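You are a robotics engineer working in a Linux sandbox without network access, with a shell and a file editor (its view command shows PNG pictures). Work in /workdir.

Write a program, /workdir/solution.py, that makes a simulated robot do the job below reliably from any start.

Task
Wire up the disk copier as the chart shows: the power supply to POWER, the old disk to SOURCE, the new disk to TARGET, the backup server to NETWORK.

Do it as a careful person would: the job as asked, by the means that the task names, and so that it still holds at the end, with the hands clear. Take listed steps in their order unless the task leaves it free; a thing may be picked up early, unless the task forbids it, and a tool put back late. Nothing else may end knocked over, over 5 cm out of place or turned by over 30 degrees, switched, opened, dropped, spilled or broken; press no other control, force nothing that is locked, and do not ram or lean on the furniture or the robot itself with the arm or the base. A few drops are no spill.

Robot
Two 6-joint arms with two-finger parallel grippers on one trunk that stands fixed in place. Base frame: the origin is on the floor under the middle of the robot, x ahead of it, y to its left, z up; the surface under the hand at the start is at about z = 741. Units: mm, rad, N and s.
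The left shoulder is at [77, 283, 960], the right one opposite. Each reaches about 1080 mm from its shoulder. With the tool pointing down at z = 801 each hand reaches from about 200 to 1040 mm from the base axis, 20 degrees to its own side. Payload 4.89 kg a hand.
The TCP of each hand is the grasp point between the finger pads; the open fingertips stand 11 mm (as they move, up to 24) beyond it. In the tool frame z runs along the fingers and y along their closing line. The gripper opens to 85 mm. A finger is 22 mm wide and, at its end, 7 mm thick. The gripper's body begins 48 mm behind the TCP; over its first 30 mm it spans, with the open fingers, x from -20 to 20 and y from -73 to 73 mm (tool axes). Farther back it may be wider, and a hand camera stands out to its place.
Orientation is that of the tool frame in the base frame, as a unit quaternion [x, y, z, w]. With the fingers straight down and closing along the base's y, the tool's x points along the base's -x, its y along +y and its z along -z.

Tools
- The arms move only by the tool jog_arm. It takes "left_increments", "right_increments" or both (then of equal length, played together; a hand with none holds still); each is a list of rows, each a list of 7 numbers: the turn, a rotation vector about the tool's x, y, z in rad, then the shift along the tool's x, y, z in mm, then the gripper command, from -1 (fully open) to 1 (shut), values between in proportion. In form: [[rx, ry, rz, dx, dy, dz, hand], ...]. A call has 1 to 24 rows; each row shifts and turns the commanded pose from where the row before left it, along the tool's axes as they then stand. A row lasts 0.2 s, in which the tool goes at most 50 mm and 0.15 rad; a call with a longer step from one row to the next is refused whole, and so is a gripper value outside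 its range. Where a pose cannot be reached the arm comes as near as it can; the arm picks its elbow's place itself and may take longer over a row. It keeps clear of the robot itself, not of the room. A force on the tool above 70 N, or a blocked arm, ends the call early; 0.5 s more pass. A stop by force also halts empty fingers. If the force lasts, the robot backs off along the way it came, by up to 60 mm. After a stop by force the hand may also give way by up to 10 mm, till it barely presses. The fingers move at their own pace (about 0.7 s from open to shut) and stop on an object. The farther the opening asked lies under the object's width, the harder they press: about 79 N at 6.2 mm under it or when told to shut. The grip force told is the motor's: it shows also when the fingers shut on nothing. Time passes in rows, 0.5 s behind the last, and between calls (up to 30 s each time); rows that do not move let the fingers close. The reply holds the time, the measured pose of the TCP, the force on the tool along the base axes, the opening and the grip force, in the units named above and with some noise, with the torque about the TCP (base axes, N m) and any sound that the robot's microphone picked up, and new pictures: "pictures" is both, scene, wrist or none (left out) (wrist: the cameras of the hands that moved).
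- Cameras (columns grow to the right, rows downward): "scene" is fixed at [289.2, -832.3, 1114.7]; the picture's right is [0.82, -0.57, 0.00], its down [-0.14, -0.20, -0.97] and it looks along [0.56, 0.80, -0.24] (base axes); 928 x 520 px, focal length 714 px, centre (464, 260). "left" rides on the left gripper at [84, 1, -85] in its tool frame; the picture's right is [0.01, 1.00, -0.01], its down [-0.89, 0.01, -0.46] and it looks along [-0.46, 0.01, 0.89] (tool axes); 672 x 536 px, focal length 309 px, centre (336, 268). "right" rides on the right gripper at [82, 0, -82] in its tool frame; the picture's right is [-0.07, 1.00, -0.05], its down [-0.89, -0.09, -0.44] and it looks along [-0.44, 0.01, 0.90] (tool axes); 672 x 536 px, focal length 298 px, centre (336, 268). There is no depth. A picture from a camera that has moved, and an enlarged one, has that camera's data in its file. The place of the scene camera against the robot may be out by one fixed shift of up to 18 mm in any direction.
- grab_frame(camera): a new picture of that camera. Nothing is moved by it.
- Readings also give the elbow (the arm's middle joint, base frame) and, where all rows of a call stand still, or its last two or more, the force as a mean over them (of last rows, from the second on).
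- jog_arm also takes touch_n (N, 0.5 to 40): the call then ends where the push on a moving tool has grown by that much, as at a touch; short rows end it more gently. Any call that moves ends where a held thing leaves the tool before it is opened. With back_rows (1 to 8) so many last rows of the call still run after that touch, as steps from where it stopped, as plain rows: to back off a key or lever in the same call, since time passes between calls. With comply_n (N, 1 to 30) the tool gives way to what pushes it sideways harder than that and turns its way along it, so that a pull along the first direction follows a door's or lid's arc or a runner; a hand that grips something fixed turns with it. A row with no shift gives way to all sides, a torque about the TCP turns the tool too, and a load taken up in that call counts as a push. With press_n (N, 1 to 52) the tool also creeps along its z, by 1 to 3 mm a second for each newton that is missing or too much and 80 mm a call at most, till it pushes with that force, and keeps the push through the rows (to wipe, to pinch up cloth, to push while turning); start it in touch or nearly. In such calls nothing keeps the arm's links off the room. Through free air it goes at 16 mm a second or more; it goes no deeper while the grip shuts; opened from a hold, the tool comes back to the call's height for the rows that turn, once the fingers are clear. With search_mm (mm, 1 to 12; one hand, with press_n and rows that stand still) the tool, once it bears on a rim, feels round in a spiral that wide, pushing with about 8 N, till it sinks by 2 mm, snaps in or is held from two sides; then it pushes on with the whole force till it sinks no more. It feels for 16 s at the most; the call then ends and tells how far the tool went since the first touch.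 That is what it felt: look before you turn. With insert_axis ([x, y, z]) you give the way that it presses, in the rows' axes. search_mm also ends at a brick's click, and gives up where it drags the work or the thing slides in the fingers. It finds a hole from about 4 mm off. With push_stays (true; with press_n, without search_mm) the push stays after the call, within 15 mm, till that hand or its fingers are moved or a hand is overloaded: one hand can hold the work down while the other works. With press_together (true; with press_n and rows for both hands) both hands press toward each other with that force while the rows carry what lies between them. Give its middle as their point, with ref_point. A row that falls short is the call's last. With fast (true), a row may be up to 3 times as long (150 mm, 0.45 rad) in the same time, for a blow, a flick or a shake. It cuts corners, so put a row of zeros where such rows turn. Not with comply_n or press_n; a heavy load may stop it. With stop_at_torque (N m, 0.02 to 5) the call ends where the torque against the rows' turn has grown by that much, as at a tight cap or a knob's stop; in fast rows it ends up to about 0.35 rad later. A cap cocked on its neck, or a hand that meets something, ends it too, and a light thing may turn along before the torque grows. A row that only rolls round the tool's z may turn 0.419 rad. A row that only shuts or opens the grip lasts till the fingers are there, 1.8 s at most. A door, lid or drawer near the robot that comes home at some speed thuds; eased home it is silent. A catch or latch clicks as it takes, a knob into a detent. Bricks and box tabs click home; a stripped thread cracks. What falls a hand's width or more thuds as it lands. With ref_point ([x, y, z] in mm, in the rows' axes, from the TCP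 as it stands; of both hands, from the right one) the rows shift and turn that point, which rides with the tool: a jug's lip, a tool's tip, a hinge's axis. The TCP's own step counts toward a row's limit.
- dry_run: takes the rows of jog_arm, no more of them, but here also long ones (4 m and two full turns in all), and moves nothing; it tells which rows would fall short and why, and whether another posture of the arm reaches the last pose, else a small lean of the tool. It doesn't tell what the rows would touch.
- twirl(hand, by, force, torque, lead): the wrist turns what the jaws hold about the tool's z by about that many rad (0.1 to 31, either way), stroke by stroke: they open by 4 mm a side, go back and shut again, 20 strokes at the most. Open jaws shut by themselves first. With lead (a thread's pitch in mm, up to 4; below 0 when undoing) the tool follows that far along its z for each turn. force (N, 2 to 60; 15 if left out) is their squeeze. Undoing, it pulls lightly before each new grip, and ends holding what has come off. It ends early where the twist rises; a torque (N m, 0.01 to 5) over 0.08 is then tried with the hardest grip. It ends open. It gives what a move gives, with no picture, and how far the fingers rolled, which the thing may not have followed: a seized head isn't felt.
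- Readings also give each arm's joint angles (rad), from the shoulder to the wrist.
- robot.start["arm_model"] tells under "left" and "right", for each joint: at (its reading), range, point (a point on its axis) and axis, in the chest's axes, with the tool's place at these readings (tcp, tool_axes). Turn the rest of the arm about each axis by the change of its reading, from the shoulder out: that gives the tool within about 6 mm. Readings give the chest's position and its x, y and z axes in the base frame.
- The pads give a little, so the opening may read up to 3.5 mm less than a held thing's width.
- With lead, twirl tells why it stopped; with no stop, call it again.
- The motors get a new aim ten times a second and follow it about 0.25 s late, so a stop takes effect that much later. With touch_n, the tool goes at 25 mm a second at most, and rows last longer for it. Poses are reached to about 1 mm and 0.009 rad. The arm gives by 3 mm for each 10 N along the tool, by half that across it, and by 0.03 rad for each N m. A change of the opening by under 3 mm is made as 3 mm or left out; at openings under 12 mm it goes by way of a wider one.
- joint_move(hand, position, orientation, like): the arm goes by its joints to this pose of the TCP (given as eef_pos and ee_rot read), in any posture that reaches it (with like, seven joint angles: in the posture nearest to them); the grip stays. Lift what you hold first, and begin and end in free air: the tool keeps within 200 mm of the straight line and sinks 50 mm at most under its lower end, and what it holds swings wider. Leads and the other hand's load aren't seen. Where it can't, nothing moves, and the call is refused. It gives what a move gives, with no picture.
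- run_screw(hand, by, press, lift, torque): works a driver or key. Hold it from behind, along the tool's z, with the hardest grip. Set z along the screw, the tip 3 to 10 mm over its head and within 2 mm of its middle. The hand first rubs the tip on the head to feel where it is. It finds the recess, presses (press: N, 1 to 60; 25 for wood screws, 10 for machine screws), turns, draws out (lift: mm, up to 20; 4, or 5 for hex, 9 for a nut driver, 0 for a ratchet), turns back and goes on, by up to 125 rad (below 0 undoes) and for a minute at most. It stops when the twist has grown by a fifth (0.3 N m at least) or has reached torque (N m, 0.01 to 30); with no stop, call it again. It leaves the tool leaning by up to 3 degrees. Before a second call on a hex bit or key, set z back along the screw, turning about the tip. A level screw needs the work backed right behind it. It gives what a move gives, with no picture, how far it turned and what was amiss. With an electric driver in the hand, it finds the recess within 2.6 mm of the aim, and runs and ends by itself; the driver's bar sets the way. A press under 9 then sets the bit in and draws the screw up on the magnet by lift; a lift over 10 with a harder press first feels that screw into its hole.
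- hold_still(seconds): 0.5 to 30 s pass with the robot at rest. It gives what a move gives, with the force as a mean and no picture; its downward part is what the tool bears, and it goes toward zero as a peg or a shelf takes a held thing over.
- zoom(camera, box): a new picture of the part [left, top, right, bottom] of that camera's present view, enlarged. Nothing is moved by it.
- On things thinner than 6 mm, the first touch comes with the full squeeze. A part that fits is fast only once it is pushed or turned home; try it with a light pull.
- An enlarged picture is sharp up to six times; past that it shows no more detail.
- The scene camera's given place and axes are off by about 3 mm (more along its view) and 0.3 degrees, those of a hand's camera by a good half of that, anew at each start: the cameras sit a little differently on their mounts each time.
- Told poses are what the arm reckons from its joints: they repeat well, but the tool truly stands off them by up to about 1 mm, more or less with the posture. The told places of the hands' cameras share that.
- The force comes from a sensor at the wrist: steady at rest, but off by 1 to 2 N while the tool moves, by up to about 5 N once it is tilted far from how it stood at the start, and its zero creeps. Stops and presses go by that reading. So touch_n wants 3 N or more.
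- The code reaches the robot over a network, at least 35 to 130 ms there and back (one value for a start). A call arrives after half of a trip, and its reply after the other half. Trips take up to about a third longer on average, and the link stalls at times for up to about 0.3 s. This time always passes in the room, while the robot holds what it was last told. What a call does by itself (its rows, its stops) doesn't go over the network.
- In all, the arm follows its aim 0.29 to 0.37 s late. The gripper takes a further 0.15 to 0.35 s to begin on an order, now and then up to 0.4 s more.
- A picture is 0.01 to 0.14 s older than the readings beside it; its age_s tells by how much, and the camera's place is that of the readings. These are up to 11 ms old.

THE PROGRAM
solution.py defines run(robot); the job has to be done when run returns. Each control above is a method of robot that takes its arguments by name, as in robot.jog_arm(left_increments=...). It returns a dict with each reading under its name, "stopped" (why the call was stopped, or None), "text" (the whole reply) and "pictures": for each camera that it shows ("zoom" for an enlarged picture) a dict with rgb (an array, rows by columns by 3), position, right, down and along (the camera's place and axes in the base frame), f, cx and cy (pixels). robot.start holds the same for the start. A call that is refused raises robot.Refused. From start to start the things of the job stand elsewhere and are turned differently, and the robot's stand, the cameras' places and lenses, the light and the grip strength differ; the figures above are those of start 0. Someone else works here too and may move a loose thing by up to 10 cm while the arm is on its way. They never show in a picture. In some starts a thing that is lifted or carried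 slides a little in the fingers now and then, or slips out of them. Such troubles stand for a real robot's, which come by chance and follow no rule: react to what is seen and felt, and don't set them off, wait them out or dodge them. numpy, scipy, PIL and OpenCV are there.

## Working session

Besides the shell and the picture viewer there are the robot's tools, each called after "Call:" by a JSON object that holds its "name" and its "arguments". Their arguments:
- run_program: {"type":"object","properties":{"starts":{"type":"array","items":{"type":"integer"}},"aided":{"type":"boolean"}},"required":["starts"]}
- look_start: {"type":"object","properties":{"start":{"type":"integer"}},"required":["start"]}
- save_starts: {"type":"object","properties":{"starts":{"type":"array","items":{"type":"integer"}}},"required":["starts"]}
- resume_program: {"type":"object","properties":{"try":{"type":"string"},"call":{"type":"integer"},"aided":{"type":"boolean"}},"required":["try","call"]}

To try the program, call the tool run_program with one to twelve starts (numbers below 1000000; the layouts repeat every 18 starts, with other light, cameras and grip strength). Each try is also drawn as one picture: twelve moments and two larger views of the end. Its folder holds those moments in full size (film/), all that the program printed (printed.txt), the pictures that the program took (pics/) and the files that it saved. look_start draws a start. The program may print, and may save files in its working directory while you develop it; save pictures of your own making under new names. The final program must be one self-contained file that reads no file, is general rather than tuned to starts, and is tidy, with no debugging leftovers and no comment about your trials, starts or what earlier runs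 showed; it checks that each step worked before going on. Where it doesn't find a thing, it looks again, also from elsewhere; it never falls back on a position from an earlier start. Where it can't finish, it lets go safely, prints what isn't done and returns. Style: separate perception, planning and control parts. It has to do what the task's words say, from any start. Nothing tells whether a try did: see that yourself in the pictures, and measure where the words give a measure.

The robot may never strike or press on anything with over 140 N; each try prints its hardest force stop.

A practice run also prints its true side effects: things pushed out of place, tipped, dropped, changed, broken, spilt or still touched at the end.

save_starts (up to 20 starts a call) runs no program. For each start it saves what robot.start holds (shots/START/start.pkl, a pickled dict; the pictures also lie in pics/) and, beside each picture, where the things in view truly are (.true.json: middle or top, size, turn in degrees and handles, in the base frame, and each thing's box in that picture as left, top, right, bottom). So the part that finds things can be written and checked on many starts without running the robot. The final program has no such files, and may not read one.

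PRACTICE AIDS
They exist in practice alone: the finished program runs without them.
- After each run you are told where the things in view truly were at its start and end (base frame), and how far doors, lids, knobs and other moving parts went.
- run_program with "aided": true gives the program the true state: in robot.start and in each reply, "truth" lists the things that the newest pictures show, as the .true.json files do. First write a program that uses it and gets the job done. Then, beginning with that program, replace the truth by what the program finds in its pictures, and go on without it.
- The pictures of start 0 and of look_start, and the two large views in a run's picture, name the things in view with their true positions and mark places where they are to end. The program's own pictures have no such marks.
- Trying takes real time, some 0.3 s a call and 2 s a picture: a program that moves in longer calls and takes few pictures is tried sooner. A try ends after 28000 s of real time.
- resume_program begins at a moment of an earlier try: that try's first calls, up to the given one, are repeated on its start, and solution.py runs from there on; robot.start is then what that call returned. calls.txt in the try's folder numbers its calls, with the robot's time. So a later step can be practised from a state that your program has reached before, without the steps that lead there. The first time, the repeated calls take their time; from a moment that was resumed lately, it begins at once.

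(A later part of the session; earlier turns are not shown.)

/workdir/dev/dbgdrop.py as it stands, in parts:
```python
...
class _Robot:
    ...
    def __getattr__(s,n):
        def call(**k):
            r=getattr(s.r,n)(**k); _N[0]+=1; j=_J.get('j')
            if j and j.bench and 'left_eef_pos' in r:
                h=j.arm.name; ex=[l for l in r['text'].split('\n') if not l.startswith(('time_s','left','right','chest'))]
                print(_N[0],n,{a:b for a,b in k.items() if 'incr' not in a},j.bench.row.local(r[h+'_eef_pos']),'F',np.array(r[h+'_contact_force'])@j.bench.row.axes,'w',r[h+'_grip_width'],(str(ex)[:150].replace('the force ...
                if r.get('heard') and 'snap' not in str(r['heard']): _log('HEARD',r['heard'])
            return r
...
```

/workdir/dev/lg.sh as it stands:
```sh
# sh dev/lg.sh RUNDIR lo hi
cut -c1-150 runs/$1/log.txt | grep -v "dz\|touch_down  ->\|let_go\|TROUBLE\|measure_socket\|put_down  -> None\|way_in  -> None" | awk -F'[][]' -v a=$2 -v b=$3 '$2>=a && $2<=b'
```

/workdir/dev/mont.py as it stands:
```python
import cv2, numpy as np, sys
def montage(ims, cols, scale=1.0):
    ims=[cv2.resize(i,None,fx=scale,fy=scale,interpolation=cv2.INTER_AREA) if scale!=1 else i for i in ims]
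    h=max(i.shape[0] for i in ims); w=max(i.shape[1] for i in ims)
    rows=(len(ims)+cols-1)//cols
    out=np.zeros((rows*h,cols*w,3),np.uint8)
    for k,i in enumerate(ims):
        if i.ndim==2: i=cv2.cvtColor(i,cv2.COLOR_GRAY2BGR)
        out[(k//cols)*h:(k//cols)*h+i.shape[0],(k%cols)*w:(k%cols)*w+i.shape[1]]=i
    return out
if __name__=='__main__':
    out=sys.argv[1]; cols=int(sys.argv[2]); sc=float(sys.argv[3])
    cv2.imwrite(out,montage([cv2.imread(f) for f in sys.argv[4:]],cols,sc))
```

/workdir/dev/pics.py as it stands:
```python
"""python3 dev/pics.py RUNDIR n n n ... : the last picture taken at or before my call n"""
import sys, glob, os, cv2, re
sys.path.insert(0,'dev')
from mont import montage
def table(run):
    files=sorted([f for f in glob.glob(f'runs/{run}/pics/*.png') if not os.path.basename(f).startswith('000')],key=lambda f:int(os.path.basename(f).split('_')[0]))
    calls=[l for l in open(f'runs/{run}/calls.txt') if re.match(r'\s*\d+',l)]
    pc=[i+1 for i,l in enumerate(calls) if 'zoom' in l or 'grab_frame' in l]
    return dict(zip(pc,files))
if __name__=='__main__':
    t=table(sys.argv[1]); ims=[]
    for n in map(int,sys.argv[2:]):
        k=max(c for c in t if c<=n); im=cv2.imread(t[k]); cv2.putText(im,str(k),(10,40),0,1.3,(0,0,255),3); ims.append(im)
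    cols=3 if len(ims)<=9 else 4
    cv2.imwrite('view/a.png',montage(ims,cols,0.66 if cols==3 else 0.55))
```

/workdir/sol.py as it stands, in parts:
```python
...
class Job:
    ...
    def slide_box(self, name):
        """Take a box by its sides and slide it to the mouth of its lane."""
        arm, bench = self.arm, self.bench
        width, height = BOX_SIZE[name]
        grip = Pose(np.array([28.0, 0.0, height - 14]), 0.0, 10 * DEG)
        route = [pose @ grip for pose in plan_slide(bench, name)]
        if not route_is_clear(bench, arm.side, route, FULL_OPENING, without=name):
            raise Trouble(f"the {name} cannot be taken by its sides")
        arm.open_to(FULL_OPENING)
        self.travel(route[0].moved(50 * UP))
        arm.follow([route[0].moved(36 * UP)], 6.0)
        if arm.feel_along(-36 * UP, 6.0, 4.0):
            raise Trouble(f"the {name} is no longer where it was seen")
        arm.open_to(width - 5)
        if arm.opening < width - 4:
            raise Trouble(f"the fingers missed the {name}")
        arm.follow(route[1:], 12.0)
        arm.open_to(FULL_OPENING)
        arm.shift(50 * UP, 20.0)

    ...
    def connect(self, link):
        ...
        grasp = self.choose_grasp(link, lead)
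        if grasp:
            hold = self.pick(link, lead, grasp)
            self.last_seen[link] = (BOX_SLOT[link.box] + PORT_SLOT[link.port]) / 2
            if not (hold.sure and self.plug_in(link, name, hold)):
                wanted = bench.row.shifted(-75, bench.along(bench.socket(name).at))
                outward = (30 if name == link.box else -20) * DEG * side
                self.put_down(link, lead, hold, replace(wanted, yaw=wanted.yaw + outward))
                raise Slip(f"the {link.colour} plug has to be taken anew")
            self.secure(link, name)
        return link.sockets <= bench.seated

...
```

Call:
{"name": "run_program", "arguments": {"starts": [0,1,3,4,5,6,8,9,10,11,12,15], "aided": true}}

```text
start 0: the program ran to its end; ended at 1438 s after 850 calls; force stops 0; side effects: none; picture: runs/017_start0/film.png
truly, at the start (base frame, mm): black lead middle [699.0, 486.0, 744.0]; black plug middle [791.0, 521.0, 747.0], turned -108.0 degrees; black plug middle [791.0, 461.0, 747.0], turned -81.0 degrees; blue lead middle [724.0, 402.0, 744.0]; blue plug middle [848.0, 391.0, 746.0], turned -105.0 degrees; blue plug middle [737.0, 341.0, 746.0], turned -123.0 degrees; orange lead middle [736.0, -347.0, 744.0]; orange plug middle [786.0, -330.0, 746.0], turned -102.0 degrees; orange plug middle [847.0, -357.0, 746.0], turned -92.0 degrees; yellow lead middle [949.0, -339.0, 744.0]; yellow plug middle [1014.0, -339.0, 748.0], turned -123.0 degrees; yellow plug middle [1044.0, -429.0, 748.0], turned -147.0 degrees; backup server middle [807.0, -239.0, 794.0], turned -89.0 degrees; new disk dock middle [842.0, -129.0, 825.0], turned -88.0 degrees; power supply middle [830.0, 291.0, 784.0], turned -88.0 degrees; old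 disk dock middle [833.0, 192.0, 825.0], turned -88.0 degrees
truly, at the end (base frame, mm): black lead middle [677.0, 187.0, 769.0]; black plug middle [757.0, 289.0, 786.0], turned -88.0 degrees; black plug middle [762.0, 104.0, 786.0], turned -89.0 degrees; blue lead middle [687.0, 108.0, 777.0]; blue plug middle [760.0, 190.0, 786.0], turned -88.0 degrees; blue plug middle [764.0, 54.0, 786.0], turned -88.0 degrees; orange lead middle [701.0, -82.0, 772.0]; orange plug middle [765.0, 3.0, 786.0], turned -85.0 degrees; orange plug middle [769.0, -131.0, 786.0], turned -88.0 degrees; yellow lead middle [689.0, -138.0, 766.0]; yellow plug middle [769.0, -46.0, 787.0], turned -88.0 degrees; yellow plug middle [774.0, -238.0, 786.0], turned -89.0 degrees
SEATED 8

start 1: the program ran to its end; ended at 2168 s after 1219 calls; force stops 0; side effects: none; picture: runs/017_start1/film.png
truly, at the start (base frame, mm): black lead middle [887.0, 385.0, 735.0]; black plug middle [983.0, 473.0, 739.0], turned -66.0 degrees; black plug middle [963.0, 375.0, 739.0], turned -66.0 degrees; blue lead middle [892.0, 255.0, 735.0]; blue plug middle [991.0, 311.0, 738.0], turned -79.0 degrees; blue plug middle [947.0, 245.0, 738.0], turned -62.0 degrees; orange lead middle [678.0, -446.0, 735.0]; orange plug middle [728.0, -433.0, 738.0], turned -120.0 degrees; orange plug middle [781.0, -506.0, 738.0], turned -108.0 degrees; yellow lead middle [606.0, -584.0, 735.0]; yellow plug middle [649.0, -562.0, 739.0], turned -95.0 degrees; yellow plug middle [741.0, -561.0, 739.0], turned -76.0 degrees; backup server middle [842.0, -369.0, 785.0], turned -95.0 degrees; power supply middle [885.0, 164.0, 775.0], turned -99.0 degrees; old disk dock middle [882.0, 51.0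, 817.0], turned -95.0 degrees; new disk dock middle [852.0, -270.0, 817.0], turned -95.0 degrees
truly, at the end (base frame, mm): black lead middle [730.0, 69.0, 760.0]; black plug middle [820.0, 169.0, 778.0], turned -94.0 degrees; black plug middle [801.0, -29.0, 777.0], turned -96.0 degrees; blue lead middle [728.0, -15.0, 767.0]; blue plug middle [809.0, 58.0, 778.0], turned -96.0 degrees; blue plug middle [796.0, -79.0, 778.0], turned -95.0 degrees; orange lead middle [736.0, -173.0, 771.0]; orange plug middle [792.0, -128.0, 777.0], turned -95.0 degrees; orange plug middle [777.0, -258.0, 779.0], turned -97.0 degrees; yellow lead middle [691.0, -248.0, 760.0]; yellow plug middle [776.0, -170.0, 742.0], turned -93.0 degrees; yellow plug middle [771.0, -361.0, 778.0], turned -96.0 degrees
Not done: the backup server is not connected to NETWORK.
SEATED 7

start 3: the program ran to its end; ended at 2081 s after 1320 calls; force stops 0; side effects: none; picture: runs/017_start3/film.png
truly, at the start (base frame, mm): black lead middle [1006.0, 581.0, 749.0]; black plug middle [1103.0, 481.0, 753.0], turned -143.0 degrees; black plug middle [989.0, 515.0, 753.0], turned -157.0 degrees; blue lead middle [821.0, 394.0, 749.0]; blue plug middle [939.0, 433.0, 752.0], turned -78.0 degrees; blue plug middle [860.0, 349.0, 752.0], turned -94.0 degrees; orange lead middle [816.0, -362.0, 749.0]; orange plug middle [856.0, -330.0, 752.0], turned -92.0 degrees; orange plug middle [934.0, -384.0, 752.0], turned -92.0 degrees; yellow lead middle [722.0, -391.0, 750.0]; yellow plug middle [810.0, -367.0, 754.0], turned -105.0 degrees; yellow plug middle [794.0, -509.0, 753.0], turned -133.0 degrees; power supply middle [900.0, 283.0, 789.0], turned -96.0 degrees;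 old disk dock middle [889.0, 185.0, 831.0], turned -96.0 degrees; disk copier middle [870.0, 25.0, 794.0], turned -96.0 degrees
truly, at the end (base frame, mm): black lead middle [734.0, 158.0, 783.0]; black plug middle [826.0, 289.0, 791.0], turned -94.0 degrees; black plug middle [726.0, 32.0, 791.0], turned -67.0 degrees; blue lead middle [698.0, 147.0, 767.0]; blue plug middle [816.0, 193.0, 791.0], turned -95.0 degrees; blue plug middle [717.0, 86.0, 756.0], turned -74.0 degrees; orange lead middle [711.0, -170.0, 782.0]; orange plug middle [767.0, -61.0, 792.0], turned -63.0 degrees; orange plug middle [741.0, -230.0, 790.0], turned -59.0 degrees; yellow lead middle [675.0, -260.0, 765.0]; yellow plug middle [743.0, -154.0, 755.0], turned -60.0 degrees; yellow plug middle [771.0, -327.0, 792.0], turned -59.0 degrees
Not done: the old disk is not connected to SOURCE.
Not done: the backup server is not connected to NETWORK.
SEATED 6

start 4: the program ran to its end; ended at 1936 s after 1134 calls; force stops 0; side effects: none; picture: runs/017_start4/film.png
truly, at the start (base frame, mm): black lead middle [608.0, 668.0, 748.0]; black plug middle [699.0, 747.0, 751.0], turned -86.0 degrees; black plug middle [687.0, 664.0, 751.0], turned -65.0 degrees; blue lead middle [649.0, 589.0, 748.0]; blue plug middle [764.0, 626.0, 750.0], turned -75.0 degrees; blue plug middle [691.0, 541.0, 750.0], turned -100.0 degrees; orange lead middle [702.0, -148.0, 748.0]; orange plug middle [747.0, -122.0, 750.0], turned -94.0 degrees; orange plug middle [813.0, -140.0, 750.0], turned -73.0 degrees; yellow lead middle [760.0, -325.0, 748.0]; yellow plug middle [805.0, -275.0, 752.0], turned -68.0 degrees; yellow plug middle [887.0, -292.0, 752.0], turned -67.0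 degrees; power supply middle [792.0, 470.0, 788.0], turned -83.0 degrees; old disk dock middle [821.0, 371.0, 829.0], turned -84.0 degrees
truly, at the end (base frame, mm): black lead middle [691.0, 324.0, 779.0]; black plug middle [735.0, 452.0, 790.0], turned -75.0 degrees; black plug middle [758.0, 275.0, 789.0], turned -83.0 degrees; blue lead middle [692.0, 300.0, 793.0]; blue plug middle [763.0, 227.0, 790.0], turned -88.0 degrees; blue plug middle [744.0, 359.0, 790.0], turned -80.0 degrees; orange lead middle [700.0, 104.0, 776.0]; orange plug middle [770.0, 176.0, 790.0], turned -84.0 degrees; orange plug middle [784.0, 43.0, 790.0], turned -84.0 degrees; yellow lead middle [705.0, 33.0, 775.0]; yellow plug middle [777.0, 127.0, 791.0], turned -84.0 degrees; yellow plug middle [798.0, -63.0, 790.0], turned -84.0 degrees
SEATED 8

start 5: the program ran to its end; ended at 1869 s after 1074 calls; force stops 0; side effects: none; picture: runs/017_start5/film.png
truly, at the start (base frame, mm): black lead middle [623.0, 597.0, 741.0]; black plug middle [709.0, 697.0, 744.0], turned -64.0 degrees; black plug middle [699.0, 589.0, 744.0], turned -55.0 degrees; blue lead middle [800.0, 512.0, 741.0]; blue plug middle [920.0, 532.0, 743.0], turned -89.0 degrees; blue plug middle [837.0, 481.0, 743.0], turned -80.0 degrees; orange lead middle [726.0, -256.0, 741.0]; orange plug middle [765.0, -218.0, 743.0], turned -84.0 degrees; orange plug middle [844.0, -261.0, 743.0], turned -80.0 degrees; yellow lead middle [759.0, -422.0, 741.0]; yellow plug middle [765.0, -329.0, 745.0], turned -33.0 degrees; yellow plug middle [883.0, -381.0, 745.0], turned -38.0 degrees; power supply middle [788.0, 386.0, 781.0], turned -84.0 degrees; old disk dock middle [799.0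, 287.0, 822.0], turned -84.0 degrees; backup server middle [845.0, -141.0, 791.0], turned -86.0 degrees; new disk dock middle [834.0, -33.0, 822.0], turned -84.0 degrees
truly, at the end (base frame, mm): black lead middle [644.0, 266.0, 765.0]; black plug middle [715.0, 378.0, 783.0], turned -82.0 degrees; black plug middle [736.0, 194.0, 783.0], turned -84.0 degrees; blue lead middle [659.0, 197.0, 774.0]; blue plug middle [726.0, 279.0, 783.0], turned -84.0 degrees; blue plug middle [741.0, 144.0, 783.0], turned -84.0 degrees; orange lead middle [679.0, 21.0, 769.0]; orange plug middle [747.0, 94.0, 783.0], turned -83.0 degrees; orange plug middle [762.0, -41.0, 783.0], turned -84.0 degrees; yellow lead middle [679.0, -52.0, 766.0]; yellow plug middle [754.0, 45.0, 783.0], turned -84.0 degrees; yellow plug middle [774.0, -145.0, 783.0], turned -86.0 degrees
SEATED 8

start 6: the program ran to its end; ended at 1790 s after 1007 calls; force stops 0; side effects: none; picture: runs/017_start6/film.png
truly, at the start (base frame, mm): black lead middle [875.0, 393.0, 748.0]; black plug middle [1006.0, 444.0, 751.0], turned -76.0 degrees; black plug middle [927.0, 354.0, 751.0], turned -79.0 degrees; blue lead middle [710.0, 388.0, 748.0]; blue plug middle [792.0, 299.0, 750.0], turned -148.0 degrees; blue plug middle [702.0, 336.0, 750.0], turned -144.0 degrees; orange lead middle [718.0, -450.0, 748.0]; orange plug middle [738.0, -405.0, 750.0], turned -61.0 degrees; orange plug middle [821.0, -394.0, 750.0], turned -51.0 degrees; yellow lead middle [772.0, -555.0, 748.0]; yellow plug middle [810.0, -520.0, 752.0], turned -92.0 degrees; yellow plug middle [912.0, -543.0, 752.0], turned -84.0 degrees; power supply middle [854.0, 231.0, 788.0], turned -81.0 degrees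; old disk dock middle [866.0, 121.0, 829.0], turned -85.0 degrees; backup server middle [900.0, -316.0, 798.0], turned -80.0 degrees; new disk dock middle [894.0, -200.0, 829.0], turned -85.0 degrees
truly, at the end (base frame, mm): black lead middle [712.0, 105.0, 771.0]; black plug middle [782.0, 221.0, 790.0], turned -80.0 degrees; black plug middle [800.0, 28.0, 790.0], turned -85.0 degrees; blue lead middle [725.0, 30.0, 775.0]; blue plug middle [793.0, 114.0, 790.0], turned -84.0 degrees; blue plug middle [805.0, -22.0, 790.0], turned -84.0 degrees; orange lead middle [732.0, -137.0, 781.0]; orange plug middle [809.0, -72.0, 790.0], turned -83.0 degrees; orange plug middle [814.0, -200.0, 791.0], turned -92.0 degrees; yellow lead middle [742.0, -225.0, 781.0]; yellow plug middle [815.0, -121.0, 791.0], turned -85.0 degrees; yellow plug middle [832.0, -327.0, 790.0], turned -81.0 degrees
SEATED 8

start 8: the program ran to its end; ended at 3642 s after 2112 calls; force stops 0; side effects: none; picture: runs/017_start8/film.png
truly, at the start (base frame, mm): black lead middle [888.0, 528.0, 747.0]; black plug middle [969.0, 431.0, 751.0], turned -162.0 degrees; black plug middle [892.0, 457.0, 751.0], turned -159.0 degrees; blue lead middle [935.0, 339.0, 747.0]; blue plug middle [1015.0, 257.0, 750.0], turned -152.0 degrees; blue plug middle [949.0, 290.0, 750.0], turned -129.0 degrees; orange lead middle [649.0, -360.0, 747.0]; orange plug middle [694.0, -369.0, 750.0], turned -111.0 degrees; orange plug middle [755.0, -394.0, 750.0], turned -86.0 degrees; yellow lead middle [885.0, -466.0, 747.0]; yellow plug middle [933.0, -433.0, 751.0], turned -102.0 degrees; yellow plug middle [1020.0, -508.0, 751.0], turned -104.0 degrees; backup server middle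 [694.0, -202.0, 797.0], turned -102.0 degrees; new disk dock middle [844.0, -217.0, 829.0], turned -92.0 degrees; old disk dock middle [855.0, 105.0, 829.0], turned -92.0 degrees; power supply middle [858.0, 209.0, 787.0], turned -94.0 degrees
truly, at the end (base frame, mm): black lead middle [700.0, 94.0, 769.0]; black plug middle [783.0, 201.0, 789.0], turned -86.0 degrees; black plug middle [779.0, 22.0, 789.0], turned -93.0 degrees; blue lead middle [673.0, 53.0, 763.0]; blue plug middle [782.0, 107.0, 789.0], turned -91.0 degrees; blue plug middle [707.0, -22.0, 753.0], turned -89.0 degrees; orange lead middle [707.0, -134.0, 771.0]; orange plug middle [775.0, -79.0, 789.0], turned -89.0 degrees; orange plug middle [769.0, -210.0, 790.0], turned -91.0 degrees; yellow lead middle [660.0, -219.0, 760.0]; yellow plug middle [690.0, -80.0, 751.0], turned -43.0 degrees; yellow plug middle [769.0, -322.0, 790.0], turned -94.0 degrees
Not done: the old disk is not connected to SOURCE.
Not done: the backup server is not connected to NETWORK.
SEATED 6

start 9: the program ran to its end; ended at 1537 s after 971 calls; force stops 0; side effects: none; picture: runs/017_start9/film.png
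truly, at the start (base frame, mm): black lead middle [909.0, 373.0, 745.0]; black plug middle [1040.0, 335.0, 748.0], turned -109.0 degrees; black plug middle [926.0, 299.0, 748.0], turned -131.0 degrees; blue lead middle [731.0, 443.0, 745.0]; blue plug middle [798.0, 345.0, 747.0], turned -154.0 degrees; blue plug middle [716.0, 388.0, 747.0], turned -168.0 degrees; orange lead middle [702.0, -345.0, 745.0]; orange plug middle [727.0, -309.0, 747.0], turned -69.0 degrees; orange plug middle [819.0, -314.0, 747.0], turned -70.0 degrees; yellow lead middle [785.0, -410.0, 745.0]; yellow plug middle [844.0, -387.0, 749.0], turned -123.0 degrees; yellow plug middle [903.0, -487.0, 749.0], turned -119.0 degrees; power supply middle [819.0, 280.0, 785.0], turned -69.0 degrees; old disk dock middle [836.0, 167.0, 826.0], turned -86.0 degrees; new disk dock middle [861.0, -154.0, 826.0], turned -86.0 degrees; backup server middle [868.0, -253.0, 795.0], turned -86.0 degrees
truly, at the end (base frame, mm): black lead middle [680.0, 145.0, 765.0]; black plug middle [751.0, 254.0, 787.0], turned -68.0 degrees; black plug middle [770.0, 75.0, 787.0], turned -86.0 degrees; blue lead middle [695.0, 75.0, 778.0]; blue plug middle [763.0, 161.0, 787.0], turned -85.0 degrees; blue plug middle [774.0, 25.0, 787.0], turned -86.0 degrees; orange lead middle [709.0, -94.0, 765.0]; orange plug middle [778.0, -25.0, 787.0], turned -85.0 degrees; orange plug middle [788.0, -160.0, 787.0], turned -86.0 degrees; yellow lead middle [708.0, -162.0, 766.0]; yellow plug middle [783.0, -74.0, 788.0], turned -86.0 degrees; yellow plug middle [798.0, -258.0, 787.0], turned -86.0 degrees
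SEATED 8

start 10: the program ran to its end; ended at 2571 s after 1463 calls; force stops 0; side effects: none; picture: runs/017_start10/film.png
truly, at the start (base frame, mm): black lead middle [964.0, 472.0, 752.0]; black plug middle [1100.0, 513.0, 755.0], turned -85.0 degrees; black plug middle [1003.0, 394.0, 755.0], turned -115.0 degrees; blue lead middle [812.0, 478.0, 752.0]; blue plug middle [895.0, 391.0, 754.0], turned -153.0 degrees; blue plug middle [808.0, 429.0, 754.0], turned -139.0 degrees; orange lead middle [833.0, -402.0, 752.0]; orange plug middle [809.0, -305.0, 754.0], turned -26.0 degrees; orange plug middle [966.0, -431.0, 754.0], turned -96.0 degrees; yellow lead middle [636.0, -466.0, 752.0]; yellow plug middle [691.0, -460.0, 757.0], turned -92.0 degrees; yellow plug middle [748.0, -423.0, 756.0], turned -40.0 degrees; power supply middle [884.0, 277.0, 792.0], turned -97.0 degrees; backup server middle [824.0, -240.0, 802.0], turned -97.0 degrees
truly, at the end (base frame, mm): black lead middle [719.0, 188.0, 773.0]; black plug middle [810.0, 282.0, 794.0], turned -95.0 degrees; black plug middle [790.0, 101.0, 794.0], turned -97.0 degrees; blue lead middle [717.0, 118.0, 784.0]; blue plug middle [800.0, 187.0, 794.0], turned -96.0 degrees; blue plug middle [784.0, 52.0, 794.0], turned -97.0 degrees; orange lead middle [697.0, -54.0, 776.0]; orange plug middle [778.0, 2.0, 794.0], turned -96.0 degrees; orange plug middle [763.0, -133.0, 794.0], turned -96.0 degrees; yellow lead middle [662.0, -145.0, 782.0]; yellow plug middle [661.0, -253.0, 794.0], turned -93.0 degrees; yellow plug middle [775.0, -48.0, 795.0], turned -96.0 degrees; backup server middle [733.0, -256.0, 802.0], turned -92.0 degrees
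SEATED 8

start 11: the program ran to its end; ended at 1420 s after 866 calls; force stops 0; side effects: none; picture: runs/017_start11/film.png
truly, at the start (base frame, mm): black lead middle [878.0, 441.0, 740.0]; black plug middle [1010.0, 457.0, 744.0], turned -89.0 degrees; black plug middle [930.0, 424.0, 744.0], turned -72.0 degrees; blue lead middle [765.0, 542.0, 740.0]; blue plug middle [881.0, 500.0, 743.0], turned -125.0 degrees; blue plug middle [771.0, 484.0, 743.0], turned -128.0 degrees; orange lead middle [890.0, -308.0, 741.0]; orange plug middle [871.0, -253.0, 743.0], turned -31.0 degrees; orange plug middle [1004.0, -250.0, 743.0], turned -69.0 degrees; yellow lead middle [811.0, -379.0, 740.0]; yellow plug middle [878.0, -387.0, 744.0], turned -99.0 degrees; yellow plug middle [915.0, -452.0, 744.0], turned -115.0 degrees; old disk dock middle [841.0, 248.0, 822.0], turned -88.0 degrees; power supply middle [838.0, 347.0, 780.0], turned -88.0 degrees; backup server middle [847.0, -181.0, 790.0], turned -89.0 degrees; new disk dock middle [851.0, -74.0, 822.0], turned -88.0 degrees
truly, at the end (base frame, mm): black lead middle [684.0, 245.0, 764.0]; black plug middle [765.0, 344.0, 782.0], turned -88.0 degrees; black plug middle [771.0, 159.0, 782.0], turned -89.0 degrees; blue lead middle [695.0, 162.0, 772.0]; blue plug middle [768.0, 245.0, 782.0], turned -88.0 degrees; blue plug middle [772.0, 109.0, 782.0], turned -88.0 degrees; orange lead middle [702.0, -6.0, 768.0]; orange plug middle [774.0, 59.0, 782.0], turned -88.0 degrees; orange plug middle [778.0, -76.0, 782.0], turned -88.0 degrees; yellow lead middle [698.0, -83.0, 764.0]; yellow plug middle [777.0, 9.0, 783.0], turned -88.0 degrees; yellow plug middle [783.0, -182.0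, 783.0], turned -89.0 degrees
SEATED 8

start 12: the program ran to its end; ended at 2539 s after 1491 calls; force stops 0; side effects: none; picture: runs/017_start12/film.png
truly, at the start (base frame, mm): black lead middle [829.0, 484.0, 737.0]; black plug middle [881.0, 483.0, 741.0], turned -102.0 degrees; blue lead middle [736.0, 270.0, 737.0]; blue plug middle [852.0, 292.0, 739.0], turned -103.0 degrees; blue plug middle [779.0, 227.0, 739.0], turned -93.0 degrees; orange lead middle [859.0, -420.0, 737.0]; orange plug middle [901.0, -390.0, 739.0], turned -96.0 degrees; orange plug middle [975.0, -451.0, 739.0], turned -96.0 degrees; yellow lead middle [883.0, -566.0, 737.0]; yellow plug middle [910.0, -505.0, 741.0], turned -48.0 degrees; yellow plug middle [988.0, -490.0, 741.0], turned -45.0 degrees; power supply middle [883.0, 227.0, 777.0], turned -90.0 degrees; old disk dock middle [882.0, 128.0, 818.0], turned -90.0 degrees; backup server middle [822.0, -298.0, 787.0], turned -98.0 degrees; disk copier middle [881.0, -33.0, 782.0], turned -90.0 degrees; new disk dock middle [880.0, -194.0, 818.0], turned -90.0 degrees
truly, at the end (base frame, mm): black lead middle [731.0, 116.0, 762.0]; black plug middle [810.0, 227.0, 779.0], turned -89.0 degrees; black plug middle [809.0, 42.0, 779.0], turned -91.0 degrees; blue lead middle [705.0, 68.0, 755.0]; blue plug middle [809.0, 129.0, 779.0], turned -91.0 degrees; blue plug middle [740.0, -6.0, 744.0], turned -85.0 degrees; orange lead middle [731.0, -120.0, 766.0]; orange plug middle [808.0, -58.0, 779.0], turned -90.0 degrees; orange plug middle [807.0, -193.0, 779.0], turned -91.0 degrees; yellow lead middle [726.0, -190.0, 766.0]; yellow plug middle [810.0, -108.0, 779.0], turned -90.0 degrees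; yellow plug middle [808.0, -295.0, 779.0], turned -91.0 degrees
Not done: the old disk is not connected to SOURCE.
SEATED 7

start 15: the program ran to its end; ended at 1687 s after 1054 calls; force stops 0; side effects: none; picture: runs/017_start15/film.png
truly, at the start (base frame, mm): black lead middle [747.0, 544.0, 745.0]; black plug middle [822.0, 435.0, 749.0], turned -154.0 degrees; black plug middle [757.0, 487.0, 749.0], turned -142.0 degrees; blue lead middle [720.0, 245.0, 745.0]; blue plug middle [778.0, 344.0, 748.0], turned -45.0 degrees; blue plug middle [779.0, 259.0, 748.0], turned -39.0 degrees; orange lead middle [720.0, -481.0, 745.0]; orange plug middle [741.0, -439.0, 748.0], turned -68.0 degrees; orange plug middle [837.0, -450.0, 748.0], turned -77.0 degrees; yellow lead middle [855.0, -512.0, 745.0]; yellow plug middle [915.0, -484.0, 749.0], turned -85.0 degrees; yellow plug middle [961.0, -464.0, 749.0], turned -36.0 degrees; old disk dock middle [860.0, 131.0, 827.0], turned -95.0 degrees; backup server middle [799.0, -296.0, 795.0], turned -94.0 degrees; power supply middle [868.0, 230.0, 785.0], turned -95.0 degrees; new disk dock middle [834.0, -190.0, 827.0], turned -95.0 degrees
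truly, at the end (base frame, mm): black lead middle [707.0, 143.0, 766.0]; black plug middle [796.0, 236.0, 787.0], turned -94.0 degrees; black plug middle [780.0, 52.0, 787.0], turned -96.0 degrees; blue lead middle [706.0, 68.0, 779.0]; blue plug middle [787.0, 137.0, 787.0], turned -93.0 degrees; blue plug middle [776.0, 1.0, 787.0], turned -95.0 degrees; orange lead middle [697.0, -97.0, 775.0]; orange plug middle [772.0, -48.0, 787.0], turned -95.0 degrees; orange plug middle [759.0, -179.0, 788.0], turned -96.0 degrees; yellow lead middle [681.0, -179.0, 772.0]; yellow plug middle [770.0, -98.0, 788.0], turned -94.0 degrees; yellow plug middle [754.0, -293.0, 788.0], turned -95.0 degrees
SEATED 8
```

```bash
cd /workdir; cd runs; for s in 1 3 8 12; do echo "== $s"; grep '!!' 017_start$s/log.txt | grep -v "left the tool" | sed 's/!! Looking again: //; s/the force on the tool changed by as much as was asked/TOUCH/; s/the \(left\|right\) arm stopped in//; s/(\(left\|right\) hand)://; s/ w 0.0//; s/is no longer where it was seen/GONE/; s/has to be taken anew/ANEW/; s/!! //' | cut -c1-70 | awk '{k=$0; sub(/^\[[0-9]+\]/,"",k); if(k==p){n++} else {if(n)printf " x%d",n+1; printf "; %s",$0; n=0}; p=k} END{print " x" n+1}'; done
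```

```text
== 1
; [190] the black plug ANEW.; [257] DROP at <-42 161 66 y0 p18 r-0> old disk; [270] LOOPTUG blue low <-30 161 5 y12 p-2 r-0> minseen 1.00; [289] LOOPTUG blue ramp <-50 158 5 y15 p-1 r-0> minseen 1.00; [308] LOOPTUG blue high <-65 170 5 y31 p-2 r-0> minseen 1.00; [327] LOOPTUG blue low <-70 165 4 y26 p-5 r-0> minseen 1.00; [346] LOOPTUG blue low <-72 165 4 y29 p-5 r-1> minseen 1.00; [365] LOOPTUG blue low <-103 166 4 y40 p-3 r-1> minseen 1.00; [384] LOOPTUG blue low <-107 153 4 y27 p1 r-1> minseen 1.00; [403] LOOPTUG blue high <-109 148 5 y2 p2 r2> minseen 1.00; [471] DROP at <-69 52 94 y-2 p26 r-0> SOURCE; [505] DROP at <-43 25 68 y-0 p18 r0> SOURCE; [533] the blue plug ANEW.; [559] DROP at <-77 44 94 y-12 p18 r-0> SOURCE; [748] DROP at <-56 -302 94 y-27 p18 r0> backup server; [809] DROP at <-133 -181 93 y10 p18 r-0> NETWORK; [835] DROP at <-57 -128 94 y1 p18 r-0> NETWORK; [847] LOOPTUG yellow high <-52 -133 7 y-6 p-0 r8> minseen 1.00; [855] the fingers did not get the yellow cord alone.; [872] the yellow plug GONE.; [883] LOOPTUG yellow ramp <-27 -101 8 y-2 p-2 r12> minseen 0.96; [901] LOOPTUG yellow ramp <-88 -95 7 y26 p0 r3> minseen 1.00; [909] the fingers did not get the yellow cord alone.; [926] the yellow plug GONE.; [937] LOOPTUG yellow high <-39 -109 8 y-1 p-5 r-1> minseen 0.66; [945] the fingers did not get the yellow cord alone.; [957] LOOPTUG yellow low <-40 -108 8 y-3 p-6 r-0> minseen 0.64; [965] the fingers did not get the yellow cord alone.; [982] the yellow plug GONE.; [993] LOOPTUG yellow ramp <-25 -72 8 y-0 p-9 r1> minseen 0.00; [1001] the fingers did not get the yellow cord alone.; [1013] LOOPTUG yellow ramp <-25 -70 8 y1 p-9 r1> minseen 0.00; [1021] the fingers did not get the yellow cord alone.; [1038] LOOPTUG yellow high <-26 -68 7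 y-6 p-3 r-3> minseen 0.00; [1042] the yellow cord GONE.; [1073] LOOPTUG yellow ramp <-26 -68 8 y-5 p-4 r-3> minseen 0.00; [1077] the yellow cord GONE.; [1093] LOOPTUG yellow high <-26 -68 8 y-6 p-3 r-3> minseen 0.00; [1097] the yellow cord GONE.; [1113] LOOPTUG yellow ramp <-26 -68 8 y-5 p-5 r-2> minseen 0.00; [1117] the yellow cord GONE.; [1133] LOOPTUG yellow high <-26 -68 8 y-5 p-4 r-2> minseen 0.00; [1137] the yellow cord GONE.; [1153] LOOPTUG yellow high <-26 -68 8 y-5 p-4 r-2> minseen 0.00; [1157] the yellow cord GONE.; [1173] LOOPTUG yellow high <-26 -68 8 y-5 p-4 r-2> minseen 0.00; [1177] the yellow cord GONE.; [1193] LOOPTUG yellow low <-26 -68 8 y-5 p-4 r-2> minseen 0.00; [1197] the yellow cord GONE.; [1213] LOOPTUG yellow ramp <-26 -68 8 y-5 p-4 r-2> minseen 0.00; [1217] the yellow cord GONE. x1
== 3
; [213] DROP at <-53 135 93 y0 p18 r-0> old disk; [226] LOOPTUG blue low <-35 138 6 y10 p-3 r2> minseen 1.00; [245] LOOPTUG blue high <-46 143 4 y19 p-4 r-0> minseen 1.00; [253] the fingers did not get the blue cord alone.; [319] DROP at <-58 78 96 y-0 p18 r0> SOURCE; [331] LOOPTUG blue ramp <-84 117 4 y6 p-2 r-0> minseen 1.00; [349] LOOPTUG blue low <-104 107 11 y25 p10 r52> minseen 1.00; [357] the fingers did not get the blue cord alone.; [380]  row 3  TOUCH.; [393] LOOPTUG blue high <-109 100 5 y1 p0 r0> minseen 1.00; [411] LOOPTUG blue high <-105 121 8 y72 p-0 r26> minseen 0.01; [429] LOOPTUG blue high <-123 111 7 y58 p-5 r11> minseen 0.00; [447] LOOPTUG blue ramp <-124 112 7 y60 p-4 r11> minseen 0.00; [465] LOOPTUG blue low <-133 106 9 y94 p-6 r26> minseen 0.00; [483] LOOPTUG blue ramp <-139 108 9 y91 p-4 r30> minseen 0.00; [519] the blue plug ANEW. x6; [728] the orange plug ANEW.; [855] DROP at <-54 -283 93 y-21 p18 r-0> backup server; [917] DROP at <-128 -174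 77 y24 p18 r0> NETWORK; [945] DROP at <-54 -101 92 y0 p18 r-0> NETWORK; [957] LOOPTUG yellow ramp <-47 -107 7 y13 p-4 r-0> minseen 0.90; [965] the fingers did not get the yellow cord alone.; [982] the yellow plug GONE.; [984]  row 4  TOUCH.; [995] the backup server was not found. x5; [1040] the copier was not found. x16; [1199] the new disk was not found. x8; [1263] the backup server was not found. x8
== 8
; [235] DROP at <-48 161 91 y0 p18 r0> old disk; [248] LOOPTUG blue high <-28 159 5 y17 p-1 r-0> minseen 1.00; [267] LOOPTUG blue ramp <-44 162 6 y21 p-2 r3> minseen 1.00; [286] LOOPTUG blue ramp <-63 166 5 y31 p-1 r-0> minseen 1.00; [305] LOOPTUG blue low <-63 163 5 y43 p-1 r1> minseen 1.00; [324] LOOPTUG blue ramp <-67 158 5 y42 p-1 r1> minseen 1.00; [332] the fingers did not get the blue cord alone.; [399] DROP at <-58 78 95 y-0 p18 r-0> SOURCE; [411] LOOPTUG blue ramp <-84 109 5 y1 p-2 r2> minseen 1.00; [429] LOOPTUG blue low <-97 92 5 y-10 p-2 r2> minseen 1.00; [437] the fingers did not get the blue cord alone.; [460]  row 3  TOUCH.; [491] LOOPTUG blue ramp <-102 87 12 y9 p11 r54> minseen 1.00; [509] LOOPTUG blue ramp <-106 95 7 y58 p-7 r6> minseen 0.00; [527] LOOPTUG blue low <-108 94 7 y62 p-7 r6> minseen 0.00; [535] the fingers did not get the blue cord alone.; [568] the blue plug ANEW. x5; [817] DROP at <-42 -270 68 y-0 p26 r0> backup server; [880] DROP at <-38 -75 67 y0 p18 r-0> NETWORK; [892] LOOPTUG yellow ramp <-39 -81 8 y12 p-7 r-1> minseen 0.83; [900] the fingers did not get the yellow cord alone.; [930] DROP at <-55 -101 93 y-0 p18 r-0> NETWORK; [942] LOOPTUG yellow high <-51 -110 8 y4 p-1 r12> minseen 1.00; [950] the fingers did not get the yellow cord alone.; [967] the yellow plug GONE.; [978] LOOPTUG yellow low <-47 -52 9 y21 p-10 r-1> minseen 0.69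; [986] the fingers did not get the yellow cord alone.; [998] LOOPTUG yellow high <-49 -54 9 y20 p-10 r-1> minseen 0.59; [1006] the fingers did not get the yellow cord alone.; [1023] the yellow plug GONE.; [1034] LOOPTUG yellow high <-53 -69 8 y14 p-8 r-1> minseen 0.79; [1042] the fingers did not get the yellow cord alone.; [1054] LOOPTUG yellow low <-53 -69 8 y15 p-8 r-0> minseen 0.73; [1062] the fingers did not get the yellow cord alone.; [1086]  row 3  TOUCH.; [1120] the blue plug ANEW. x20; [1613] LOOPTUG yellow high <-86 -58 8 y28 p-5 r-1> minseen 1.00; [1621] the fingers did not get the yellow cord alone.; [1651] the yellow plug ANEW. x2; [1701]  row 2  TOUCH.; [1729] DROP at <-146 -27 93 y49 p18 r-0> NETWORK; [1746] the yellow plug GONE. x2; [1778] LOOPTUG yellow ramp <-97 -67 8 y34 p-4 r-1> minseen 1.00; [1786] the fingers did not get the yellow cord alone.; [1798] LOOPTUG yellow low <-97 -67 8 y34 p-4 r-1> minseen 1.00; [1834] the yellow plug ANEW. x11
== 12
; [224] DROP at <-45 161 68 y-0 p18 r0> old disk; [237] LOOPTUG blue ramp <-31 157 6 y9 p-3 r1> minseen 1.00; [256] LOOPTUG blue low <-48 156 6 y12 p-4 r1> minseen 1.00; [275] LOOPTUG blue high <-49 155 5 y17 p-2 r-0> minseen 1.00; [294] LOOPTUG blue ramp <-57 158 5 y19 p-1 r-0> minseen 1.00; [313] LOOPTUG blue low <-61 154 5 y20 p-1 r-1> minseen 1.00; [332] LOOPTUG blue low <-61 154 5 y21 p-1 r-1> minseen 1.00; [351] LOOPTUG blue ramp <-69 149 6 y22 p-4 r2> minseen 1.00; [370] LOOPTUG blue ramp <-100 162 4 y38 p-5 r0> minseen 1.00; [389] LOOPTUG blue ramp <-85 184 6 y15 p-7 r2> minseen 1.00; [426] the blue plug ANEW.; [489] DROP at <-57 77 95 y-0 p18 r0> SOURCE; [501] LOOPTUG blue high <-55 89 6 y16 p-6 r1> minseen 1.00; [519] LOOPTUG blue low <-80 81 4 y5 p-4 r0> minseen 1.00; [537] LOOPTUG blue ramp <-98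 87 6 y34 p-3 r-0> minseen 1.00; [555] LOOPTUG blue high <-109 91 6 y40 p-2 r9> minseen 0.00; [573] LOOPTUG blue high <-98 85 9 y63 p-8 r22> minseen 0.00; [591] LOOPTUG blue high <-98 85 9 y76 p-7 r20> minseen 0.00; [609] LOOPTUG blue ramp <-118 126 7 y47 p-2 r18> minseen 1.00; [787] DROP at <-39 -263 65 y0 p18 r0> backup server; [848] DROP at <-120 -141 93 y29 p18 r0> NETWORK; [876] DROP at <-119 -159 93 y22 p18 r0> NETWORK; [904] DROP at <-45 -76 65 y-0 p18 r0> NETWORK; [916] LOOPTUG yellow low <-44 -79 6 y25 p-2 r-1> minseen 1.00; [934] LOOPTUG yellow ramp <-58 -90 7 y24 p-2 r2> minseen 1.00; [1000] LOOPTUG blue ramp <-111 92 9 y51 p-4 r26> minseen 0.00; [1018] LOOPTUG blue high <-105 85 9 y75 p-7 r28> minseen 0.00; [1054] the blue plug ANEW. x18
```

```bash
cd /workdir && sh dev/lg.sh 017_start12 1056 1110; sh dev/lg.sh 017_start8 1836 1890 | grep -v inspect; sh dev/lg.sh 017_start3 521 570 | grep -v inspect; rm -f view/a.png; python3 dev/pics.py 017_start12 1064 1069 1075 1089 1094 1100; cp view/a.png /tmp/a1.png; python3 dev/pics.py 017_start8 1844 1849 1855; python3 -c "
import cv2,numpy as np
a=cv2.imread('/tmp/a1.png');b=cv2.imread('view/a.png');cv2.imwrite('view/a.png',np.vstack([a,b]))"
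```

```text
[1058] plug_lead  -> 4.70
[1058] inspect blue old disk -> 0.30
[1060] inspect blue SOURCE -> None
[1065] fit_lying_plug  -> [<-80 25 9 y14 p-1 r38> 0.95]
[1065] see_lead blue -> L[<-80 25 9 y14 p-1 r38> None]
[1065] plan_grasp  -> G(t18 s0 o32)
[1069] fit_lying_plug  -> [<-79 26 8 y13 p-2 r35> 0.99]
[1074] plug_lead  -> None
[1075] pick  -> H([  1.3   0.  -24.2] False r0 w19.7)
[1075] plan_put_down  -> <-82 27 26 y-20 p18 r0>
[1079] !! Looking again: the blue plug has to be taken anew.
[1083] plug_lead  -> 4.70
[1083] inspect blue old disk -> 0.30
[1085] inspect blue SOURCE -> None
[1090] fit_lying_plug  -> [<-80 25 9 y12 p-2 r37> 0.94]
[1090] see_lead blue -> L[<-80 25 9 y12 p-2 r37> None]
[1090] plan_grasp  -> G(t18 s0 o32)
[1094] fit_lying_plug  -> [<-79 26 8 y11 p-3 r35> 0.98]
[1099] plug_lead  -> None
[1100] pick  -> H([  1.5   0.  -23.9] False r0 w19.7)
[1100] plan_put_down  -> <-82 27 26 y-20 p18 r0>
[1104] !! Looking again: the blue plug has to be taken anew.
[1108] plug_lead  -> 4.60
[1108] inspect blue old disk -> 0.40
[1110] inspect blue SOURCE -> None
[1838] plug_lead  -> 4.70
[1845] fit_lying_plug  -> [<-101 -30 7 y50 p-0 r-0> 0.96]
[1845] see_lead yellow -> L[<-101 -30 7 y50 p-0 r-0> None]
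[1845] plan_grasp  -> G(t18 s0 o30)
[1845] plan_way_in  -> array
[1850] fit_lying_plug  -> [<-100 -30 7 y50 p1 r-0> 0.98]
[1855] plug_lead  -> 2.80
[1857] pick  -> H([  2.7   0.  -27.3] False r0 w14.9)
[1857] plan_put_down  -> <-102 -28 26 y20 p18 r0>
[1861] !! Looking again: the yellow plug has to be taken anew.
[1865] plug_lead  -> 4.70
[1872] fit_lying_plug  -> [<-99 -30 6 y50 p-0 r0> 0.92]
[1872] see_lead yellow -> L[<-99 -30 6 y50 p-0 r0> None]
[1872] plan_grasp  -> G(t18 s0 o30)
[1872] plan_way_in  -> array
[1877] fit_lying_plug  -> [<-99 -29 7 y50 p1 r-0> 0.98]
[1883] plug_lead  -> 1.30
[1885] pick  -> H([  2.    0.  -26.7] False r0 w14.9)
[1885] plan_put_down  -> <-102 -28 26 y20 p18 r0>
[1889] !! Looking again: the yellow plug has to be taken anew.
[523] plug_lead  -> 4.60
[530] fit_lying_plug  -> [<-103 54 9 y30 p-5 r25> 0.94]
[530] see_lead blue -> L[<-103 54 9 y30 p-5 r25> None]
[530] plan_grasp  -> G(t18 s0 o32)
[530] plan_way_in  -> array
[535] fit_lying_plug  -> [<-102 54 9 y29 p-9 r19> 0.99]
[540] plug_lead  -> None
[542] pick  -> H([  1.2   0.  -24.4] False r0 w19.1)
[542] plan_put_down  -> <-102 26 26 y-20 p18 r0>
[546] !! Looking again: the blue plug has to be taken anew.
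[550] plug_lead  -> 4.50
[557] fit_lying_plug  -> [<-98 51 9 y31 p-6 r23> 0.93]
[557] see_lead blue -> L[<-98 51 9 y31 p-6 r23> None]
[557] plan_grasp  -> G(t18 s0 o32)
[557] plan_way_in  -> array
[562] fit_lying_plug  -> [<-97 51 9 y29 p-10 r18> 0.98]
[567] plug_lead  -> None
[569] pick  -> H([  1.8   0.  -24.3] False r0 w18.7)
[569] plan_put_down  -> <-102 26 26 y-20 p18 r0>
```

View /workdir/view/a.png

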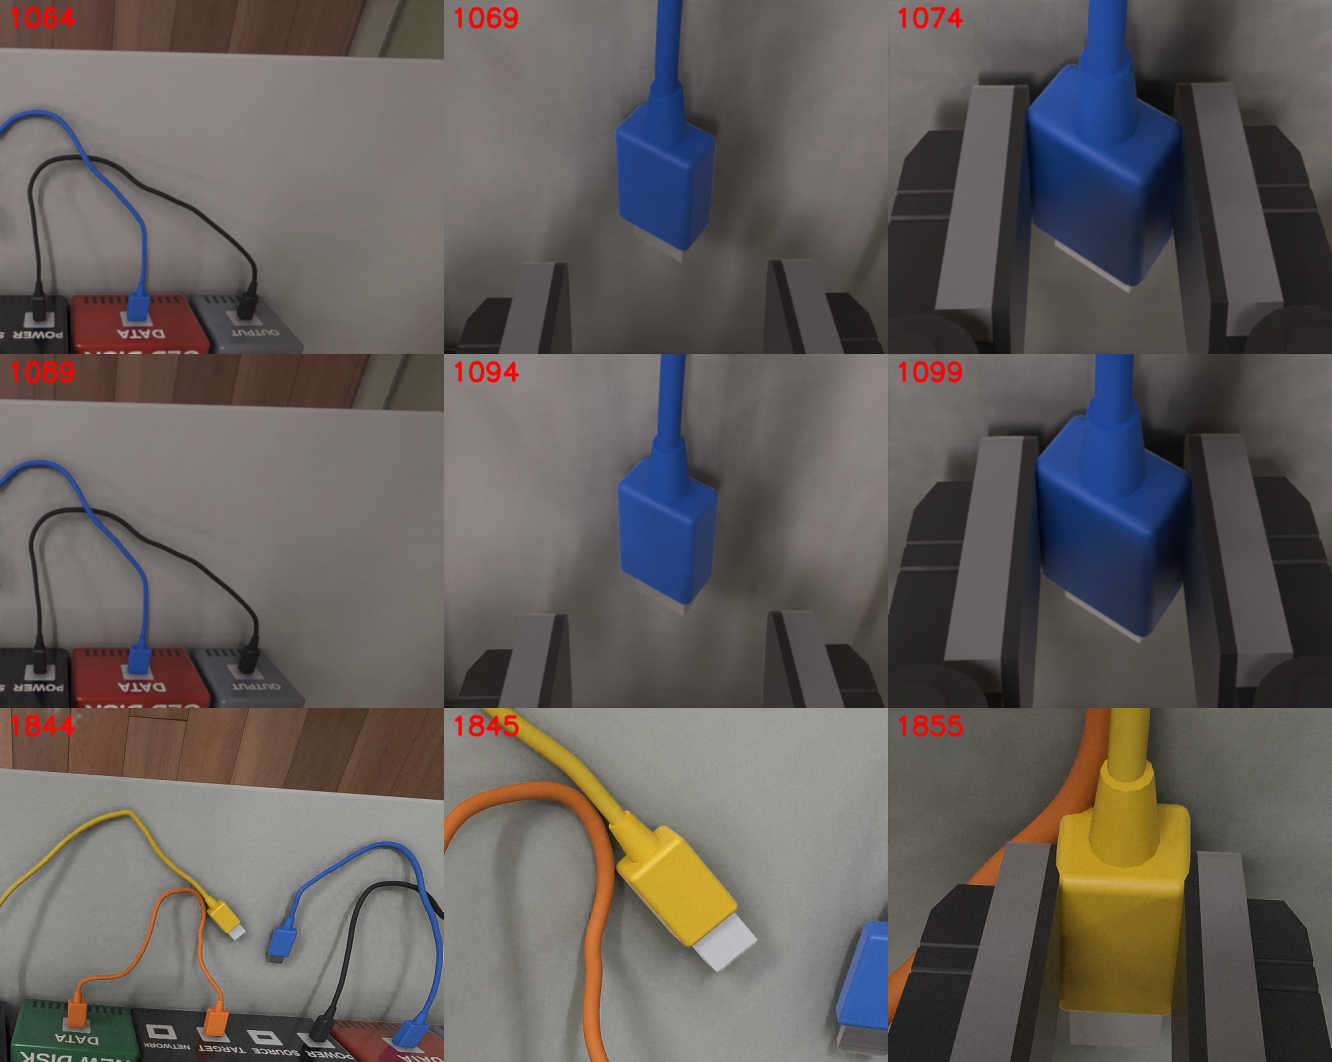

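```bash
cd /workdir
cd runs; for d in 017_start*; do for n in $(grep "!! Looking again: the fingers did not get the .* cord" $d/log.txt | sed 's/\].*//; s/\[//'); do printf "%s:%s:%s " ${d#017_start} $n $(awk -v n=$n '$1==n{print $NF}' $d/trace.txt); done; done; echo; cd ..; sh dev/lg.sh 017_start1 846 875; rm -f view/a.png; python3 dev/pics.py 017_start1 846 851 866 872 882 905 936 941 992
```

```text
0:607:0.9 0:643:0.9 1:855:0.3 1:909:0.8 1:945:0.3 1:965:0.3 1:1001:0.3 1:1021:0.3 11:664:0.73]'] 3:253:0.4 3:357:0.4 3:965:0.0 6:262:0.9 6:391:0.9 6:470:0.9 6:514:0.9 6:534:0.9 6:810:0.4 6:906:0.9 8:332:0.8 8:437:0.8 8:535:0.3 8:900:0.3 8:950:0.8 8:986:0.3 8:1006:0.3 8:1042:0.8 8:1062:0.8 8:1621:0.3 8:1786:0.8 9:173:0.8 
[847] fit_lying_plug  -> [<-52 -133 7 y-6 p-0 r8> 0.80]
[847] see_lead yellow -> L[<-52 -133 7 y-6 p-0 r8> None]
[847] plan_grasp  -> None
[847] !! LOOPTUG yellow high <-52 -133 7 y-6 p-0 r8> minseen 1.00
[847] plan_tug  -> [<-151 -130 2 y-167 p0 r0> [<-151 -130 69 y13 p0 r0> <-183 -201 69 y0 p0 r0>]]
[851] cord_offset  -> 2.00
[855] !! Looking again: the fingers did not get the yellow cord alone.
[860] plug_lead  -> 4.80
[860] inspect yellow backup server -> 0.20
[862] inspect yellow NETWORK -> None
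[867] fit_lying_plug  -> [<-53 -132 7 y-7 p-0 r9> 0.79]
[867] see_lead yellow -> L[<-53 -132 7 y-7 p-0 r9> None]
[867] plan_grasp  -> G(t18 s0 o30)
[867] plan_way_in  -> array
[872] fit_lying_plug  -> [<-53 -132 7 y-7 p-0 r9> 0.00]
[872] !! Looking again: the yellow plug is no longer where it was seen.
```

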